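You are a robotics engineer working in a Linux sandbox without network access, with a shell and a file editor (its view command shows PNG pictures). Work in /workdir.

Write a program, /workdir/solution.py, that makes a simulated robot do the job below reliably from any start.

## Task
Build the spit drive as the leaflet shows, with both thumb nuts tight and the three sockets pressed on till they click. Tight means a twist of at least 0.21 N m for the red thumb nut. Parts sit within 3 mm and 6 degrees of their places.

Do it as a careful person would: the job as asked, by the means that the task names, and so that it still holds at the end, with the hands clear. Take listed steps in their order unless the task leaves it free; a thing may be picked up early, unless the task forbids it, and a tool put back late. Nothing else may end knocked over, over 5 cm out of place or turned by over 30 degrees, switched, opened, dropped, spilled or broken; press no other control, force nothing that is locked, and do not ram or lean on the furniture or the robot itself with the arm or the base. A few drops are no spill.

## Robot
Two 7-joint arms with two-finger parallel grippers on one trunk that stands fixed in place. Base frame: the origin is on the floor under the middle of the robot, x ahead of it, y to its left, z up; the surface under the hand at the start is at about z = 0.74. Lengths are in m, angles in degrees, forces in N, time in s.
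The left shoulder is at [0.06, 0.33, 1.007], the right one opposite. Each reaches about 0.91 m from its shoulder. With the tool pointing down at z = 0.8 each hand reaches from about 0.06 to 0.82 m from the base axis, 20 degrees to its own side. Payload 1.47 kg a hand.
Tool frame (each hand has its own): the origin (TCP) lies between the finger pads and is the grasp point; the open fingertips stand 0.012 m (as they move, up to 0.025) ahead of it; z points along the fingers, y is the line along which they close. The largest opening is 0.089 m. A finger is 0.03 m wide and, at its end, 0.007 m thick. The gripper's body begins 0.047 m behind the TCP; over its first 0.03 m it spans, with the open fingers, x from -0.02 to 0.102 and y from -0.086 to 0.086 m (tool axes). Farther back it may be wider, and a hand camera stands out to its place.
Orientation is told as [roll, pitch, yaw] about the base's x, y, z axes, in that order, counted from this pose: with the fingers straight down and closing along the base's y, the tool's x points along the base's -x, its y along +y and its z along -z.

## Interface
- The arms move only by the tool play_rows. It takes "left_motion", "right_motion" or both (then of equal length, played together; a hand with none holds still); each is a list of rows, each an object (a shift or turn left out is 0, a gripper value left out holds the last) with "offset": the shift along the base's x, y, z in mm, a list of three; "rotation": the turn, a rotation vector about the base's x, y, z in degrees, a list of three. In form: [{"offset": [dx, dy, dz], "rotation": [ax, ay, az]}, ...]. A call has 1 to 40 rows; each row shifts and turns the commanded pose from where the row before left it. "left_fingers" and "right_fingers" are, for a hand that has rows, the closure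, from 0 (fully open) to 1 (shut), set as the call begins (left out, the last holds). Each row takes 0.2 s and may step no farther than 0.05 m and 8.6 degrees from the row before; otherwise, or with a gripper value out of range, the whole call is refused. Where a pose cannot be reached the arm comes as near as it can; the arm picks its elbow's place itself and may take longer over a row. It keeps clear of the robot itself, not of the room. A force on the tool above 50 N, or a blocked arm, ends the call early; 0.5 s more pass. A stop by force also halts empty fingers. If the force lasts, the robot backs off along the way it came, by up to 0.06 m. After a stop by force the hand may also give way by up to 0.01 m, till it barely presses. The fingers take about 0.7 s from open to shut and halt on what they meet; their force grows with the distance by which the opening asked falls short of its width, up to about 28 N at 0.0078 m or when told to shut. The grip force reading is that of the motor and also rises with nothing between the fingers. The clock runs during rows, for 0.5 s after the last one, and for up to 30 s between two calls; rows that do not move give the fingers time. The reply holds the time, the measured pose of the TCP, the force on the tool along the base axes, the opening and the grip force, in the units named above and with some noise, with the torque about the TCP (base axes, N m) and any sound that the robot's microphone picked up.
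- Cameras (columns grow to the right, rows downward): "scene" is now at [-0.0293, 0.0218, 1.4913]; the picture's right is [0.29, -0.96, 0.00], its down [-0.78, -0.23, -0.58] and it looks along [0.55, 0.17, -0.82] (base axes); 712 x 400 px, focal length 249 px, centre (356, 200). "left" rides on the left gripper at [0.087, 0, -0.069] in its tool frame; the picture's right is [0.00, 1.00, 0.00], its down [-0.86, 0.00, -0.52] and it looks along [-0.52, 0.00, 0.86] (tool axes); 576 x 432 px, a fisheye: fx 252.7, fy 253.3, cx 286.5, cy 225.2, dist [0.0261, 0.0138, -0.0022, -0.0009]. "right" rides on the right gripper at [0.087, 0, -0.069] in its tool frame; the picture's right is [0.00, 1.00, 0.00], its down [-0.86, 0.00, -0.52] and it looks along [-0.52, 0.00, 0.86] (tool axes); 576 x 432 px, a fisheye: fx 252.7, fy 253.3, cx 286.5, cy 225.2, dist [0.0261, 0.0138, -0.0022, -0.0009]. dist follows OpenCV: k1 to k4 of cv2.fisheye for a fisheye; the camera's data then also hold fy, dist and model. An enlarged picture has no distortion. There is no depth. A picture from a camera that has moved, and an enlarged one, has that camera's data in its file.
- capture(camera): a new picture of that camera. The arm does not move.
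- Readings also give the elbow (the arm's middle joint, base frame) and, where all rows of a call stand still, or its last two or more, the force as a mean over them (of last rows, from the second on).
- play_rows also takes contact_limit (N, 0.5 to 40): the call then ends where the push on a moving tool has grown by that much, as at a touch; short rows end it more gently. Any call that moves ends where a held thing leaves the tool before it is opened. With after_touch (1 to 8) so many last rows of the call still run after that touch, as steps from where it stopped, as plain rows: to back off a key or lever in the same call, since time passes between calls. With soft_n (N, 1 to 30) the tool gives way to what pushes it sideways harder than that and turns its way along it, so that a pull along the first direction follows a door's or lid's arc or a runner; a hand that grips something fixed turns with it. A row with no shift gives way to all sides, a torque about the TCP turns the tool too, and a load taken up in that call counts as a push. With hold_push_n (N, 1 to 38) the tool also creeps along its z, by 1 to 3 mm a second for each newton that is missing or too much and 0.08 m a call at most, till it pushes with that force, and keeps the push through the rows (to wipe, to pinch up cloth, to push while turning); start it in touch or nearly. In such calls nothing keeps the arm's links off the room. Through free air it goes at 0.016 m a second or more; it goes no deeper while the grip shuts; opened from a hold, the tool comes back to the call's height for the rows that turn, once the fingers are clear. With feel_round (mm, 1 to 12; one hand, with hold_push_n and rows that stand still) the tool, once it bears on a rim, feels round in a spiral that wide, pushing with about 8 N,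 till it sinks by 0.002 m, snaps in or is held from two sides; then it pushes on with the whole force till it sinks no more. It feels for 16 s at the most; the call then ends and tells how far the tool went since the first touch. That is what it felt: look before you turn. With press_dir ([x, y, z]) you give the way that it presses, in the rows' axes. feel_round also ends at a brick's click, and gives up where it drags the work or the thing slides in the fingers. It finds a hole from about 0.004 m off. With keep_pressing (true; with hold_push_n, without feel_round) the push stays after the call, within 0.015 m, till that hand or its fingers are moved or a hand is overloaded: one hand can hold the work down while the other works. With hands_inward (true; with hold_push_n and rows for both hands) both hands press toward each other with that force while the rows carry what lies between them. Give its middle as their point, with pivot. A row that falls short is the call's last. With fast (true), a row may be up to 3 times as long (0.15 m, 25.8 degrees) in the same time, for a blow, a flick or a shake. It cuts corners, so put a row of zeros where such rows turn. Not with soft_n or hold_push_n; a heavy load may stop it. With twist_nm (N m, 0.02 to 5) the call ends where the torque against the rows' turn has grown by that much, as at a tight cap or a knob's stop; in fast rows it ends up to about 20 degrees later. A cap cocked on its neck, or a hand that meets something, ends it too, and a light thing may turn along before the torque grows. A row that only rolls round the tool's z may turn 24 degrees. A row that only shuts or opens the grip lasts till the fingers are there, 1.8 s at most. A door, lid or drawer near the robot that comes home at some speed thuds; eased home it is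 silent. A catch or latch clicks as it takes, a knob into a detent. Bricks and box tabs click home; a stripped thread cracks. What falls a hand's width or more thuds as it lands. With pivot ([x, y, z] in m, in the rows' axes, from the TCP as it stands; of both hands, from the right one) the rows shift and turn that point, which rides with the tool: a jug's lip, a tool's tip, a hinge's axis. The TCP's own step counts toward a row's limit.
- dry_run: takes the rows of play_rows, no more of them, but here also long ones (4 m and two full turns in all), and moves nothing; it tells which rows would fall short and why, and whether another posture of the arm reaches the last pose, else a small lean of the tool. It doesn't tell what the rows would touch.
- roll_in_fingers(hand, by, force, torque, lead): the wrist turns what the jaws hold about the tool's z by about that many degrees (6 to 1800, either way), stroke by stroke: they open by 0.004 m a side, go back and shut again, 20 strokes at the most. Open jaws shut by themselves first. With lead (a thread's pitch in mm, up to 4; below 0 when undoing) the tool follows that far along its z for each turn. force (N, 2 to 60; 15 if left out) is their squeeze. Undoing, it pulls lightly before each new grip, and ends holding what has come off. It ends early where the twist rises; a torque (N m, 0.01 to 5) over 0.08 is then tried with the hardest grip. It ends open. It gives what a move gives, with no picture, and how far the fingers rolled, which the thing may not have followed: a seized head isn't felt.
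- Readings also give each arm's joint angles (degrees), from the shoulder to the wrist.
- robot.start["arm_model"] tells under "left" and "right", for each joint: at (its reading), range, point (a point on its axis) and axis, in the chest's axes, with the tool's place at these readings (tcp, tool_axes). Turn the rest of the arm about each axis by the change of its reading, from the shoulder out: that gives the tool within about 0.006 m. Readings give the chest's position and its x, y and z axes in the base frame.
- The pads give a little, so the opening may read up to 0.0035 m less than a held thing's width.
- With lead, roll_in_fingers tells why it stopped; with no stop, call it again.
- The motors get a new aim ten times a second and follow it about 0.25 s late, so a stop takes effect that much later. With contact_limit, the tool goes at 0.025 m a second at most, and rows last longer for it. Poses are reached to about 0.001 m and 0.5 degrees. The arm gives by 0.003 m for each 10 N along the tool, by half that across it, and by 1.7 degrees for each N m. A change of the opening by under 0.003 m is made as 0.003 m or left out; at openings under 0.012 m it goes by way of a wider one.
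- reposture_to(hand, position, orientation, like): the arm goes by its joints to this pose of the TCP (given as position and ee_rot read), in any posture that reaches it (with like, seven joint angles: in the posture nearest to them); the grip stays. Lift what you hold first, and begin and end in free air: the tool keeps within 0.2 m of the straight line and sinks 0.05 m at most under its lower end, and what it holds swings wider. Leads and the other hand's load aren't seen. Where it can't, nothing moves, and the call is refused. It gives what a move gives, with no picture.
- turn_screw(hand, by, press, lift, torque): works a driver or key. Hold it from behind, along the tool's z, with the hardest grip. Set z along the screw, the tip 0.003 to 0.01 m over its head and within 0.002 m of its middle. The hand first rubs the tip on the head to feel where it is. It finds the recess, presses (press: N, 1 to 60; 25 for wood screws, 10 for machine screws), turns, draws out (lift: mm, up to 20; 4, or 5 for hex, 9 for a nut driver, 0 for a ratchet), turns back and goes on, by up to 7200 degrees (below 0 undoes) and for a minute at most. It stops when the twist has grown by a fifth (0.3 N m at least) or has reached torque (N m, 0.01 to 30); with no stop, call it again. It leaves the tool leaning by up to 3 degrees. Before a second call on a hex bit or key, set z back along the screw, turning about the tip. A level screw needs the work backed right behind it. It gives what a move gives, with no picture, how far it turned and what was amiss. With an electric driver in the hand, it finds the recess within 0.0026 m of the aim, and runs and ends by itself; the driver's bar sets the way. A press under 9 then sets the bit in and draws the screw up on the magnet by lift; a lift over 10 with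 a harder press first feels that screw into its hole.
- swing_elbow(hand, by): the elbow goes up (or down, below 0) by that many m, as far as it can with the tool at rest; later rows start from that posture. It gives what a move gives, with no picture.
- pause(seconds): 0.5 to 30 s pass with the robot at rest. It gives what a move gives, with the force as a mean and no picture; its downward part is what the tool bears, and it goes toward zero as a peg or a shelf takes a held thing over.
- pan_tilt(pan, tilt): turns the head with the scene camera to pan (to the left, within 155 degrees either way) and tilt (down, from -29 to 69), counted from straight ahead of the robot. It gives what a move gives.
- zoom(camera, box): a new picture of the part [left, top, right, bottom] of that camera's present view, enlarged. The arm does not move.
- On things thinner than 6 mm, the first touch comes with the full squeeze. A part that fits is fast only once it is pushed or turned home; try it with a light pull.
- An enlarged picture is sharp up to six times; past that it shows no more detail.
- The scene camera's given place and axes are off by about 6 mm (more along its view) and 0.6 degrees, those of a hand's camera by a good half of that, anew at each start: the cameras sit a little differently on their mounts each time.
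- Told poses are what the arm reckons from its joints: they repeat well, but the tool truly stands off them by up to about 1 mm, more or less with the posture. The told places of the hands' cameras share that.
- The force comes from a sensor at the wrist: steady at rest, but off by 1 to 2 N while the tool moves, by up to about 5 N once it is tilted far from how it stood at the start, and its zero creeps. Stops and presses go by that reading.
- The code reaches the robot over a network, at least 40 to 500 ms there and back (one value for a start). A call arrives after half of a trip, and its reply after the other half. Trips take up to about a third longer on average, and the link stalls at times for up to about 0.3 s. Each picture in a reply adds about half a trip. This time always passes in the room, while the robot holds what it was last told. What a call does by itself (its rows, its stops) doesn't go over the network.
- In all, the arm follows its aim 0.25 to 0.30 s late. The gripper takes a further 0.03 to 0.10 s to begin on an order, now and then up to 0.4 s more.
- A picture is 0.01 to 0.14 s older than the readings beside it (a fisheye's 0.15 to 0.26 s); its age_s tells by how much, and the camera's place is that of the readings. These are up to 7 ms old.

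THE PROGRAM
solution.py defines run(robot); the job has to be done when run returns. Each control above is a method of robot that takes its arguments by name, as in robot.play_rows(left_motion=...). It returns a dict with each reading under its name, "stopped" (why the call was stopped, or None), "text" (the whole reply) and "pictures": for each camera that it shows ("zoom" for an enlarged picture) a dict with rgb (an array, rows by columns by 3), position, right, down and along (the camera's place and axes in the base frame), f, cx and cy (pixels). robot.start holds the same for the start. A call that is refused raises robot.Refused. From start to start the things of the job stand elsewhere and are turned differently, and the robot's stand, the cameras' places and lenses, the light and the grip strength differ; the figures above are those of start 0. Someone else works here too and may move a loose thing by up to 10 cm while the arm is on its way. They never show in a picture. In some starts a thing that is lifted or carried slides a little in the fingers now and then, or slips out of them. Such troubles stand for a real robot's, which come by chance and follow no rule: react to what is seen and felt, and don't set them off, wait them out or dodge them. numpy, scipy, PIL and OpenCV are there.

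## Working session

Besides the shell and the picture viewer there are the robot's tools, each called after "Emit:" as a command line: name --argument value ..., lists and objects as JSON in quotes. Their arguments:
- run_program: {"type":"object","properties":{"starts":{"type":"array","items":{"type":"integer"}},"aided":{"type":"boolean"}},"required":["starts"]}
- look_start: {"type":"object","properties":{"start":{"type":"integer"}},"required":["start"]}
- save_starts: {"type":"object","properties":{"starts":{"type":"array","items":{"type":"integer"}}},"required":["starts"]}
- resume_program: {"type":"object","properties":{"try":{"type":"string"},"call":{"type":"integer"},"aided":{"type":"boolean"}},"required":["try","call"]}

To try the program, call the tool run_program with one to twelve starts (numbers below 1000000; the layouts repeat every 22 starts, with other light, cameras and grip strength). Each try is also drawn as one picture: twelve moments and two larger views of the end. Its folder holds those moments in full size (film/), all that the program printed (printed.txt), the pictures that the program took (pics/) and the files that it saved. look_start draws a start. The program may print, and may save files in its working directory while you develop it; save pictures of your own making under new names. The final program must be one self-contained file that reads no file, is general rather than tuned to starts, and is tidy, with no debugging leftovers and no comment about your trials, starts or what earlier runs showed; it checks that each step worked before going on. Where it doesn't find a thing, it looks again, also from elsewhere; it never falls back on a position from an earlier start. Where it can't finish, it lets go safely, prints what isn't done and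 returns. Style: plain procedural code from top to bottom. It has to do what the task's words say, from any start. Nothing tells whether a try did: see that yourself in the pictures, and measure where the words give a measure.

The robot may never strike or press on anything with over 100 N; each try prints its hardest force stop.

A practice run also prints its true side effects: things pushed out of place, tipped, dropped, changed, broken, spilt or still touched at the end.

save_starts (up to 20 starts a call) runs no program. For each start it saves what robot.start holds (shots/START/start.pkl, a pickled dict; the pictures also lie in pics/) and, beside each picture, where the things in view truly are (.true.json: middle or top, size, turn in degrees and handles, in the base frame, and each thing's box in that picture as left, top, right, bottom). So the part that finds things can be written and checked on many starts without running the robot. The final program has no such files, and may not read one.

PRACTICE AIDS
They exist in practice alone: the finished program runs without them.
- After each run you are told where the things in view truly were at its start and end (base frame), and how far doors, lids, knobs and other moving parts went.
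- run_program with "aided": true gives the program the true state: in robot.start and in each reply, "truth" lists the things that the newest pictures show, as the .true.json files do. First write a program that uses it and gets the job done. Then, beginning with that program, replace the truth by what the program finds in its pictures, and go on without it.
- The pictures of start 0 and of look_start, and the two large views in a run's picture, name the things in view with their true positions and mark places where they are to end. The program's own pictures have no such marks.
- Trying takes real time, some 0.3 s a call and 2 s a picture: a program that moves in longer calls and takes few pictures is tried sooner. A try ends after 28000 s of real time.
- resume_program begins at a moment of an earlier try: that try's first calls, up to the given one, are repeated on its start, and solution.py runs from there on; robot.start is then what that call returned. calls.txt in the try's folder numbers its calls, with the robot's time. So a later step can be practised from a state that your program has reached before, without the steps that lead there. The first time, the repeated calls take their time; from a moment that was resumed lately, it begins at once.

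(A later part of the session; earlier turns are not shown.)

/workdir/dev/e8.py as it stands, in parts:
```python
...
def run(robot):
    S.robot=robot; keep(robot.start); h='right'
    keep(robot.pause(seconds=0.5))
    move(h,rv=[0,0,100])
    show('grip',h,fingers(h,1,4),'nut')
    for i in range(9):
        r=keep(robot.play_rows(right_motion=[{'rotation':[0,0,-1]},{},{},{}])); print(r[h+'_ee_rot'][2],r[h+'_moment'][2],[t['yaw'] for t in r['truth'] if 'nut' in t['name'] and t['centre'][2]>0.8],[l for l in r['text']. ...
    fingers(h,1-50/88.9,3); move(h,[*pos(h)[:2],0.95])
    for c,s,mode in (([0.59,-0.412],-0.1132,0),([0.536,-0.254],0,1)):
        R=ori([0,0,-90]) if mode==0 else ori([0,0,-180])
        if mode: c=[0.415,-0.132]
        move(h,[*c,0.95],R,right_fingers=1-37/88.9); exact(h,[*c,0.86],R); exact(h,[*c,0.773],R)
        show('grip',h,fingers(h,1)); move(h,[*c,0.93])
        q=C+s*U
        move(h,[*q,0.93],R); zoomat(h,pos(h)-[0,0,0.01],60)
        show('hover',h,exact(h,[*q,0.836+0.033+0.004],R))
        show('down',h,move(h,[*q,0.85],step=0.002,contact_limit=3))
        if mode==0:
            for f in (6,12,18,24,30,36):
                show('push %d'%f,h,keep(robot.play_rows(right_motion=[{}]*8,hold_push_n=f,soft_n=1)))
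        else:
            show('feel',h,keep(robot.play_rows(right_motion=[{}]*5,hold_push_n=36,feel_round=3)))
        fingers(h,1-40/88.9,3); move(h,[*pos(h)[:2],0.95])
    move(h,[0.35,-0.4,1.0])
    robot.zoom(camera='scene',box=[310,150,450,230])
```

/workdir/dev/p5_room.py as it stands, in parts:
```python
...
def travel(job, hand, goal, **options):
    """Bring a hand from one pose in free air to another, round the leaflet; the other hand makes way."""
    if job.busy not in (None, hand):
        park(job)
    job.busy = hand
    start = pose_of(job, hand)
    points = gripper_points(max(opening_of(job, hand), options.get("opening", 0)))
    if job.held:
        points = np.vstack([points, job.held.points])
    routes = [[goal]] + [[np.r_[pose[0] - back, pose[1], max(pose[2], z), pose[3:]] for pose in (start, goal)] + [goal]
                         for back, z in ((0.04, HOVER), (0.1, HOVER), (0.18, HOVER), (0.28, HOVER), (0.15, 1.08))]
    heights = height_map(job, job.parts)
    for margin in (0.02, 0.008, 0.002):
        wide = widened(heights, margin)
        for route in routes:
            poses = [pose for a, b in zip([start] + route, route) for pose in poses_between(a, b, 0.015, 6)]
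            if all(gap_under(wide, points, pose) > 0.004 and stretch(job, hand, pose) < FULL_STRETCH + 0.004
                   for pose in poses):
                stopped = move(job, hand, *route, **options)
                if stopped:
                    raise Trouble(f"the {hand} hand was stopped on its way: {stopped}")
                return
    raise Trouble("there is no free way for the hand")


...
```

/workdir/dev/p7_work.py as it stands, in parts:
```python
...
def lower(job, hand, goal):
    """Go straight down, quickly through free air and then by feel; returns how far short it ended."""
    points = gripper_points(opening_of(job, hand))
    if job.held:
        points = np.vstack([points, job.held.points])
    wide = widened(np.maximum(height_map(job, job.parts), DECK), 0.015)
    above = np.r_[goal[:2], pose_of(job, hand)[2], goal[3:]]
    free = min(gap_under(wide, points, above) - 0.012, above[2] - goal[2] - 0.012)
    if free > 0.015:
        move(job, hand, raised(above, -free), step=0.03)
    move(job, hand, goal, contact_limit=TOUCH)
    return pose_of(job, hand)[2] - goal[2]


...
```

```bash
cd /workdir; sed -n '/^#15[0-9] .*plan sleeve/,/^#265 /p' runs/016_start18/log.txt | grep -v "  parts" | sed 's/J \[[^]]*\]//; s/  */ /g; s/right_fingers/fg/; s/left_fingers/fg/; s/contact_limit/cl/; s/stopped: //' | cut -c1-210
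```

```text
#153 309s plan sleeve 6 left [ 0.462 0.254 0.772 -24. -4. ] [ 0.676 0.338 0.822 -90.068 -4. ] 10.64 
#154 312s . play l 1 {'fg': 0.67} [461.9 254.1 910.4 -23.9 -4. ] F [-0.1, -0.9, 0.5] w 0.03 
#155 314s . play l 3 {} [463.3 254.5 827.8 -23.9 -3.9] F [0.1, -0.7, 0.5] w 0.03 
#156 317s . play l 2 {'cl': 5} [462.4 254.2 772. -24.3 -4.2] F [0.1, -0.8, 0.9] w 0.03 
#157 318s . play l 1 {'cl': 5} [462.6 253.3 772.1 -23.9 -3.9] F [-0.1, -1.0, 0.6] w 0.03 
#158 319s . play l 1 {'cl': 5} [462.2 254.3 772.4 -23.8 -4.1] F [-0.2, -0.7, 0.2] w 0.03 
#159 321s . play l 1 {'fg': 1.0} [462.6 254.3 772.4 -24.3 -4.1] F [0.1, -0.6, 0.7] w 0.02 
#160 323s . play l 7 {} [462.2 254.2 910.2 -24.3 -4.2] F [-0.2, -0.8, 0.3] w 0.02 
#161 326s . play l 11 {} [676.2 337.3 910.4 -89.8 -3.6] F [-0.3, -0.9, 0.8] w 0.02 
#162 326s grip sleeve [-2.029 0.9 -1.124] 0.00 0.65 0.83
#163 328s . play l 1 {} [676.3 337.1 910.2 -90.3 -3.1] F [0.2, -0.9, 0.6] w 0.02 
#164 331s . play l 1 {'cl': 5} [675.8 337.1 875.9 -90.3 -3.1] F [0.5, -0.9, 0.6] w 0.02 
#165 332s . play l 2 {'cl': 5} [675.8 336.5 871.1 -90.3 -3.1] F [-0.4, -0.6, 0.9] w 0.02 ['stopped in row 1 (left hand): the force on the tool changed by as much as was asked; the commanded pose now li']
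#165 332s touch 47.56
#166 335s . play l 5 {'hold_push_n': 8, 'soft_n': 1} [674.6 336.8 866.6 -90.3 -3. ] F [0.8, -0.7, 0.5] w 0.02 
#166 335s soft 43.06
#167 336s . play l 4 {} [674.1 336.6 910.2 -90.2 -3.1] F [0.2, -0.7, 0.8] w 0.02 
#168 336s grip sleeve [ 0.109 0.9 -0.224] 0.00 0.65 0.85
#169 338s . play l 1 {} [676.2 337.2 909.8 -90.8 -2.7] F [0.1, -0.8, 0.2] w 0.02 
#170 341s . play l 1 {'cl': 5} [676.5 336. 876.5 -90.2 -3.2] F [0.0, -0.9, 0.8] w 0.02 
#171 342s . play l 1 {'cl': 5} [676.1 337.4 876.3 -90.2 -3.1] F [-0.2, -1.0, 0.7] w 0.02 
#172 343s . play l 1 {'cl': 5} [676.1 337.1 876.4 -90.7 -2.6] F [-0.2, -0.7, 0.8] w 0.02 
#173 344s . play l 1 {'cl': 5} [676.3 336.5 876.4 -90.2 -3.2] F [0.0, -1.0, 0.7] w 0.02 
#174 346s . play l 2 {'cl': 5} [675.3 336.6 870.5 -90.2 -3.2] F [-0.6, -0.4, 0.6] w 0.02 ['stopped in row 1 (left hand): the force on the tool changed by as much as was asked; the commanded pose now li']
#174 346s touch 46.96
#175 348s . play l 5 {'hold_push_n': 8, 'soft_n': 1} [675.3 336.8 857.9 -90.2 -3.2] F [-0.3, -0.7, 0.7] w 0.02 
#175 348s soft 34.36
#176 350s . play l 4 {} [675.6 336.5 910.8 -90.2 -3.1] F [0.1, -1.0, 0.5] w 0.02 
#177 350s grip sleeve [-0.305 1.069 -0.279] 0.00 0.87 0.84
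#178 352s . play l 1 {} [676.8 336.6 909.1 -90.2 -3.2] F [-0.2, -1.1, 0.7] w 0.02 
#179 354s . play l 1 {'cl': 5} [674.8 336.7 876.7 -90.7 -2.6] F [-0.1, -0.8, 0.8] w 0.02 
#180 355s . play l 1 {'cl': 5} [677.2 336.6 876.9 -90.2 -3.2] F [0.0, -0.9, 0.6] w 0.02 
#181 356s . play l 1 {'cl': 5} [675.7 337.6 876.4 -90.8 -2.5] F [-0.2, -1.2, 0.6] w 0.02 
#182 357s . play l 1 {'cl': 5} [675.7 336.8 876.3 -90.2 -3.2] F [-0.2, -1.0, 0.4] w 0.02 
#183 359s . play l 2 {'cl': 5} [675.6 336.5 871. -90.2 -3.2] F [-0.4, -0.4, 0.6] w 0.02 ['stopped in row 1 (left hand): the force on the tool changed by as much as was asked; the commanded pose now li']
#183 359s touch 47.46
#184 361s . play l 5 {'hold_push_n': 8, 'soft_n': 1} [674.1 336.8 865.4 -90.2 -3.2] F [1.8, 0.9, -0.3] w 0.02 
#184 361s soft 41.86
#185 363s . play l 4 {} [673.8 336.3 911.1 -90.4 -3. ] F [0.1, -0.7, 0.1] w 0.02 
#185 363s PRINT the sleeve does not go down over its post; trying again
#186 365s . play l 2 {} [720. 397.7 910.5 -90.3 -3.1] F [-0.2, -0.7, 0.7] w 0.02 
#187 367s . play l 3 {} [720.7 400.1 834.6 -90.3 -3.1] F [0.0, -0.8, 0.7] w 0.02 
#188 371s . play l 2 {'cl': 5} [719.6 399. 772.2 -90.3 -3.1] F [0.2, -0.7, 1.0] w 0.02 ['stopped in row 2 (left hand): the force on the tool changed by as much as was asked; the commanded pose now li']
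#189 373s . play l 1 {'fg': 0.67} [719.5 398.9 772.1 -90.3 -3.1] F [0.0, -0.9, 0.4] w 0.03 
#190 376s . play l 7 {} [719.4 398.2 908.9 -90.3 -3. ] F [-0.2, -0.7, 0.6] w 0.03 
#190 376s == move_part sleeve 100
#191 382s . play l 24 {'fg': 0.33} [719.1 400.7 909.4 78. 4.4] F [0.2, -0.5, 0.4] w 0.06 
#192 382s plan sleeve 6 left [ 0.72 0.399 0.772 78. 4. ] [ 0.676 0.338 0.822 89.932 4. ] 6.98 
#193 384s . play l 1 {'fg': 0.67} [720.8 399.7 909.9 78. 3.7] F [-0.2, -0.9, 0.7] w 0.03 
#194 386s . play l 3 {} [720.6 398.9 827.3 78. 3.9] F [0.2, -0.7, 0.5] w 0.03 
#195 389s . play l 2 {'cl': 5} [720. 400. 773. 78. 3.9] F [0.1, -0.8, 0.7] w 0.03 
#196 390s . play l 1 {'cl': 5} [721.2 399.1 772.8 78. 4.4] F [0.1, -0.4, 0.7] w 0.03 
#197 392s . play l 1 {'cl': 5} [719.4 399.8 771.6 78. 3.9] F [0.0, -0.8, 0.3] w 0.03 
#198 393s . play l 1 {'cl': 5} [720.9 399.7 771.9 78. 3.9] F [-0.2, -0.7, 0.6] w 0.03 
#199 394s . play l 1 {'fg': 1.0} [721. 399.7 772.3 78. 3.9] F [0.1, -1.0, 0.6] w 0.02 
#200 396s . play l 7 {} [721.3 399.5 910. 78. 3.8] F [0.2, -0.8, 0.5] w 0.02 
#201 398s . play l 4 {} [675.8 338.1 910.4 90. 4. ] F [0.1, -0.2, 0.4] w 0.02 
#202 398s grip sleeve [-1.205 -0.731 -1.46 ] 0.00 0.87 0.86
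#203 400s . play l 1 {} [675.8 337.9 909.2 90. 4. ] F [0.1, -0.6, 0.5] w 0.02 
#204 403s . play l 1 {'cl': 5} [676.3 338.9 875.7 90. 4.2] F [0.0, -1.0, 0.5] w 0.02 
#205 404s . play l 1 {'cl': 5} [676.5 338.4 875.5 89.5 3.7] F [0.1, -0.7, 0.3] w 0.02 
#206 405s . play l 1 {'cl': 5} [676.1 338.8 874.7 90.2 4. ] F [-0.3, -0.8, 0.5] w 0.02 
#207 406s . play l 1 {'cl': 5} [676. 338.1 875.4 89.7 3.6] F [-0.1, -1.1, 0.5] w 0.02 
#208 408s . play l 2 {'cl': 5} [676. 337.9 871.2 89.7 3.6] F [-0.5, -0.7, 0.7] w 0.02 ['stopped in row 1 (left hand): the force on the tool changed by as much as was asked; the commanded pose now li']
#208 408s touch 48.90
#209 410s . play l 5 {'hold_push_n': 8, 'soft_n': 1} [674.9 337.8 865.5 89.7 3.6] F [-0.1, -0.7, 0.4] w 0.02 
#209 410s soft 43.20
#210 411s . play l 4 {} [674.7 338. 910.5 89.7 3.5] F [-0.2, -0.8, 0.4] w 0.02 
#211 411s grip sleeve [-1.542 -0.731 -1.91 ] 0.00 0.87 0.86
#212 414s . play l 1 {} [676.1 339.9 910.2 90.2 4.7] F [0.2, -0.8, 0.6] w 0.02 
#213 416s . play l 1 {'cl': 5} [675.5 339.9 876.5 89.8 4.1] F [0.1, -1.1, 0.3] w 0.02 
#214 417s . play l 1 {'cl': 5} [676.9 339.9 877.9 89.8 4.6] F [0.1, -0.6, 0.6] w 0.02 
#215 418s . play l 1 {'cl': 5} [675.7 339.7 876.9 89.8 4.6] F [-0.3, -0.7, 0.4] w 0.02 
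#216 420s . play l 2 {'cl': 5} [676. 339.7 871.5 90.3 4.1] F [-0.3, -1.0, 0.7] w 0.02 ['stopped in row 1 (left hand): the force on the tool changed by as much as was asked; the commanded pose now li']
#216 420s touch 47.27
#217 422s . play l 5 {'hold_push_n': 8, 'soft_n': 1} [675.5 339.1 870.8 90.2 4. ] F [-2.2, -1.9, 7.2] w 0.02 
#217 422s soft 46.57
#218 423s . play l 3 {} [674.1 338.9 906.4 90.2 4.4] F [0.3, -0.8, 0.5] w 0.02 
#219 423s grip sleeve [ 0.185 -1.181 0.732] 0.00 0.44 0.85
#220 425s . play l 1 {} [676.1 340.2 909.7 89.7 4. ] F [0.1, -1.0, 0.2] w 0.02 
#221 428s . play l 1 {'cl': 5} [676.1 340.3 877.1 89.8 4.5] F [0.3, -1.0, 0.5] w 0.02 
#222 429s . play l 1 {'cl': 5} [676.3 338.9 877.4 90.2 4.5] F [0.2, -1.0, 0.4] w 0.02 
#223 430s . play l 1 {'cl': 5} [676.3 340. 877.5 89.8 4.5] F [0.3, -1.0, 0.2] w 0.02 
#224 432s . play l 2 {'cl': 5} [676. 339.3 871.3 89.7 4.3] F [0.2, -1.3, 0.5] w 0.02 ['stopped in row 1 (left hand): the force on the tool changed by as much as was asked; the commanded pose now li']
#224 432s touch 47.07
#225 433s . play l 5 {'hold_push_n': 8, 'soft_n': 1} [674.1 338.8 866. 89.6 4.2] F [1.0, -2.4, 0.2] w 0.02 
#225 433s soft 41.77
#226 435s . play l 4 {} [674.6 339.8 910.3 89.7 4.3] F [0.2, -0.9, -0.1] w 0.02 
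#226 435s PRINT the sleeve does not go down over its post; trying again
#227 437s . play l 2 {} [719.3 401.5 910.1 89.7 4.3] F [0.1, -0.6, 0.4] w 0.02 
#228 438s . play l 3 {} [720.4 401.6 836.9 89.7 4.3] F [0.4, -0.7, 0.4] w 0.02 
#229 442s . play l 2 {'cl': 5} [719.8 401.7 772. 89.7 4.3] F [0.3, -0.6, 0.8] w 0.02 ['stopped in row 2 (left hand): the force on the tool changed by as much as was asked; the commanded pose now li']
#230 444s . play l 1 {'fg': 0.67} [719.8 401.4 771.9 89.7 4.3] F [0.3, -0.8, 0.5] w 0.03 
#231 446s . play l 7 {} [720.2 401.6 910.7 89.7 4.3] F [0.3, -1.1, 0.2] w 0.03 
#231 446s == move_part sleeve -100
#232 453s . play l 26 {'fg': 0.33} [720.3 399.4 910. -96.4 -3.8] F [0.2, -1.2, 0.1] w 0.06 
#233 453s plan sleeve 6 left [ 0.721 0.4 0.772 -96. -4. ] [ 0.676 0.338 0.822 -90.068 -4. ] 5.56 
#234 456s . play l 1 {'fg': 0.67} [720.3 399.7 910.1 -95.9 -4.3] F [0.4, -1.1, 0.5] w 0.03 
#235 457s . play l 3 {} [720.9 401.1 828.8 -95.9 -3.8] F [0.5, -1.0, 0.8] w 0.03 
#236 460s . play l 2 {'cl': 5} [719.6 400. 771.3 -95.9 -3.8] F [0.0, -1.2, 0.4] w 0.03 
#237 462s . play l 1 {'cl': 5} [721.1 399.7 772.7 -95.8 -4.3] F [0.0, -1.2, 0.1] w 0.03 
#238 463s . play l 1 {'cl': 5} [720.9 400.4 771.6 -96.4 -4.2] F [0.3, -1.1, 0.3] w 0.03 
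#239 464s . play l 1 {'cl': 5} [721. 400.6 772.9 -95.8 -3.8] F [0.0, -1.0, 0.2] w 0.03 
#240 465s . play l 1 {'fg': 1.0} [721.1 400.6 772.9 -95.9 -3.8] F [0.1, -0.9, 0.2] w 0.02 
#241 468s . play l 7 {} [720.8 400.6 910.5 -95.8 -3.7] F [0.3, -1.0, 0.1] w 0.02 
#242 469s . play l 4 {} [675.7 338.4 908.8 -90.4 -3.9] F [0.1, -1.4, 0.3] w 0.02 
#243 469s grip sleeve [-6.04 0.9 -3.272] 0.00 3.93 0.71
#244 472s . play l 1 {} [676.3 333.8 910.4 -89.8 -0. ] F [0.2, -1.2, 0.4] w 0.02 
#245 474s . play l 1 {'cl': 5} [675.9 335.9 879.3 -89.8 -0. ] F [0.4, -0.8, 0.0] w 0.02 
#246 475s . play l 1 {'cl': 5} [676.3 335. 879.3 -90.3 0.1] F [0.3, -0.8, 0.1] w 0.02 
#247 476s . play l 1 {'cl': 5} [676.3 334.8 880.3 -89.7 0.1] F [0.3, -1.1, 0.2] w 0.02 
#248 477s . play l 1 {'cl': 5} [675.5 335.3 878.4 -90.2 0. ] F [0.8, -0.9, -0.2] w 0.02 
#249 479s . play l 2 {'cl': 5} [676.1 335.2 873.3 -90.2 -0. ] F [0.6, -1.1, 0.5] w 0.02 ['stopped in row 1 (left hand): the force on the tool changed by as much as was asked; the commanded pose now li']
#249 479s touch 46.82
#250 481s . play l 5 {'hold_push_n': 8, 'soft_n': 1} [676.5 334.7 873.2 -90.2 -0.5] F [1.5, -0.5, 6.0] w 0.02 
#250 481s soft 46.72
#251 483s . play l 3 {} [674.8 335.1 905.5 -90.2 -0.3] F [0.3, -0.9, 0.0] w 0.02 
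#252 483s grip sleeve [4.25 0.9 1.646] 0.00 -2.18 0.75
#253 485s . play l 1 {} [676.4 337.3 909.3 -89.7 -2.3] F [0.1, -1.0, 0.0] w 0.02 
#254 487s . play l 1 {'cl': 5} [675.8 337.5 877. -90.2 -2.8] F [0.4, -1.2, 0.2] w 0.02 
#255 488s . play l 1 {'cl': 5} [675.8 337.5 878.4 -89.7 -2.4] F [0.3, -0.9, 0.5] w 0.02 
#256 489s . play l 1 {'cl': 5} [676.7 338.2 877.6 -90.2 -2.3] F [0.3, -0.9, 0.4] w 0.02 
#257 490s . play l 1 {'cl': 5} [675.8 337. 878. -90.2 -2.3] F [0.3, -0.9, 0.3] w 0.02 
#258 492s . play l 2 {'cl': 5} [676. 337.6 871.6 -89.7 -2.8] F [0.0, -0.9, 0.3] w 0.02 ['stopped in row 1 (left hand): the force on the tool changed by as much as was asked; the commanded pose now li']
#258 492s touch 46.79
#259 494s . play l 5 {'hold_push_n': 8, 'soft_n': 1} [674.3 337.3 866.2 -89.7 -2.8] F [1.2, 0.2, -0.2] w 0.02 
#259 494s soft 41.39
#260 496s . play l 4 {} [674. 337.5 910.4 -89.7 -2.8] F [0.7, -0.9, 0.0] w 0.02 
#261 496s grip sleeve [-5.1 0.956 -2.494] 0.00 3.49 0.67
#262 498s . play l 1 {} [676.1 334.4 909.6 -90.2 1. ] F [0.3, -1.0, 0.1] w 0.02 
#263 500s . play l 1 {'cl': 5} [676.1 334.2 880.7 -89.8 0.6] F [0.5, -1.1, -0.1] w 0.02 
#264 501s . play l 1 {'cl': 5} [675.9 334.5 880.9 -90.2 0.6] F [0.5, -0.9, 0.0] w 0.02 
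#265 503s . play l 2 {'cl': 5} [676.7 334.5 873.2 -90.3 0.6] F [0.3, -0.3, 0.4] w 0.02 ['stopped in row 1 (left hand): the force on the tool changed by as much as was asked; the commanded pose now li']
```

```bash
cd /workdir; sed -n 160,166p runs/016_start18/calls.txt | cut -c1-400; grep -n "50 N\|above\|force" runs/016_start18/log.txt | grep -v "as was asked\|roll" | cut -c1-260 | head; grep -rh "commanded pose" runs/00[3-9]*/printed.txt | sort | uniq -c | sort -rn | head -3 | cut -c1-600
```

```text
160 323.1 s play_rows
161 326.4 s play_rows
162 326.8 s zoom
163 328.5 s play_rows
164 330.8 s play_rows
165 332.4 s play_rows
166 334.6 s play_rows
479:#422 1112s    . play l 5 {'hold_push_n': 30} [677.5 273.3 881.   -5.2  -0.4] F [-1.2, -1.8, 1.9] w 0.00 J [ 30  39 -34  83  23  66 -13] ['heard: snap', 'stopped in row 5 (left hand): the force on the tool passed its limit at 50 N (the readings are from aft
      4 stopped stopped in row 6 (left hand): the force on the tool changed by as much as was asked; the commanded pose now lies on the row's line, as far along as the tool got
      2 stopped stopped in row 10 (left hand): the force on the tool changed by as much as was asked; the commanded pose now lies on the row's line, as far along as the tool got
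      1 touch 193.2 [0.4783, 0.1384, 0.8713] [0.1, -0.1, 60.1] F [-0.4, 0.5, -0.3] M [-0.07, -0.08, -0.01] w 0.0187 ["stopped in row 5 (left hand): the force on the tool changed by as much as was asked; the commanded pose now lies on the row's line, as far along as the tool got"]
```

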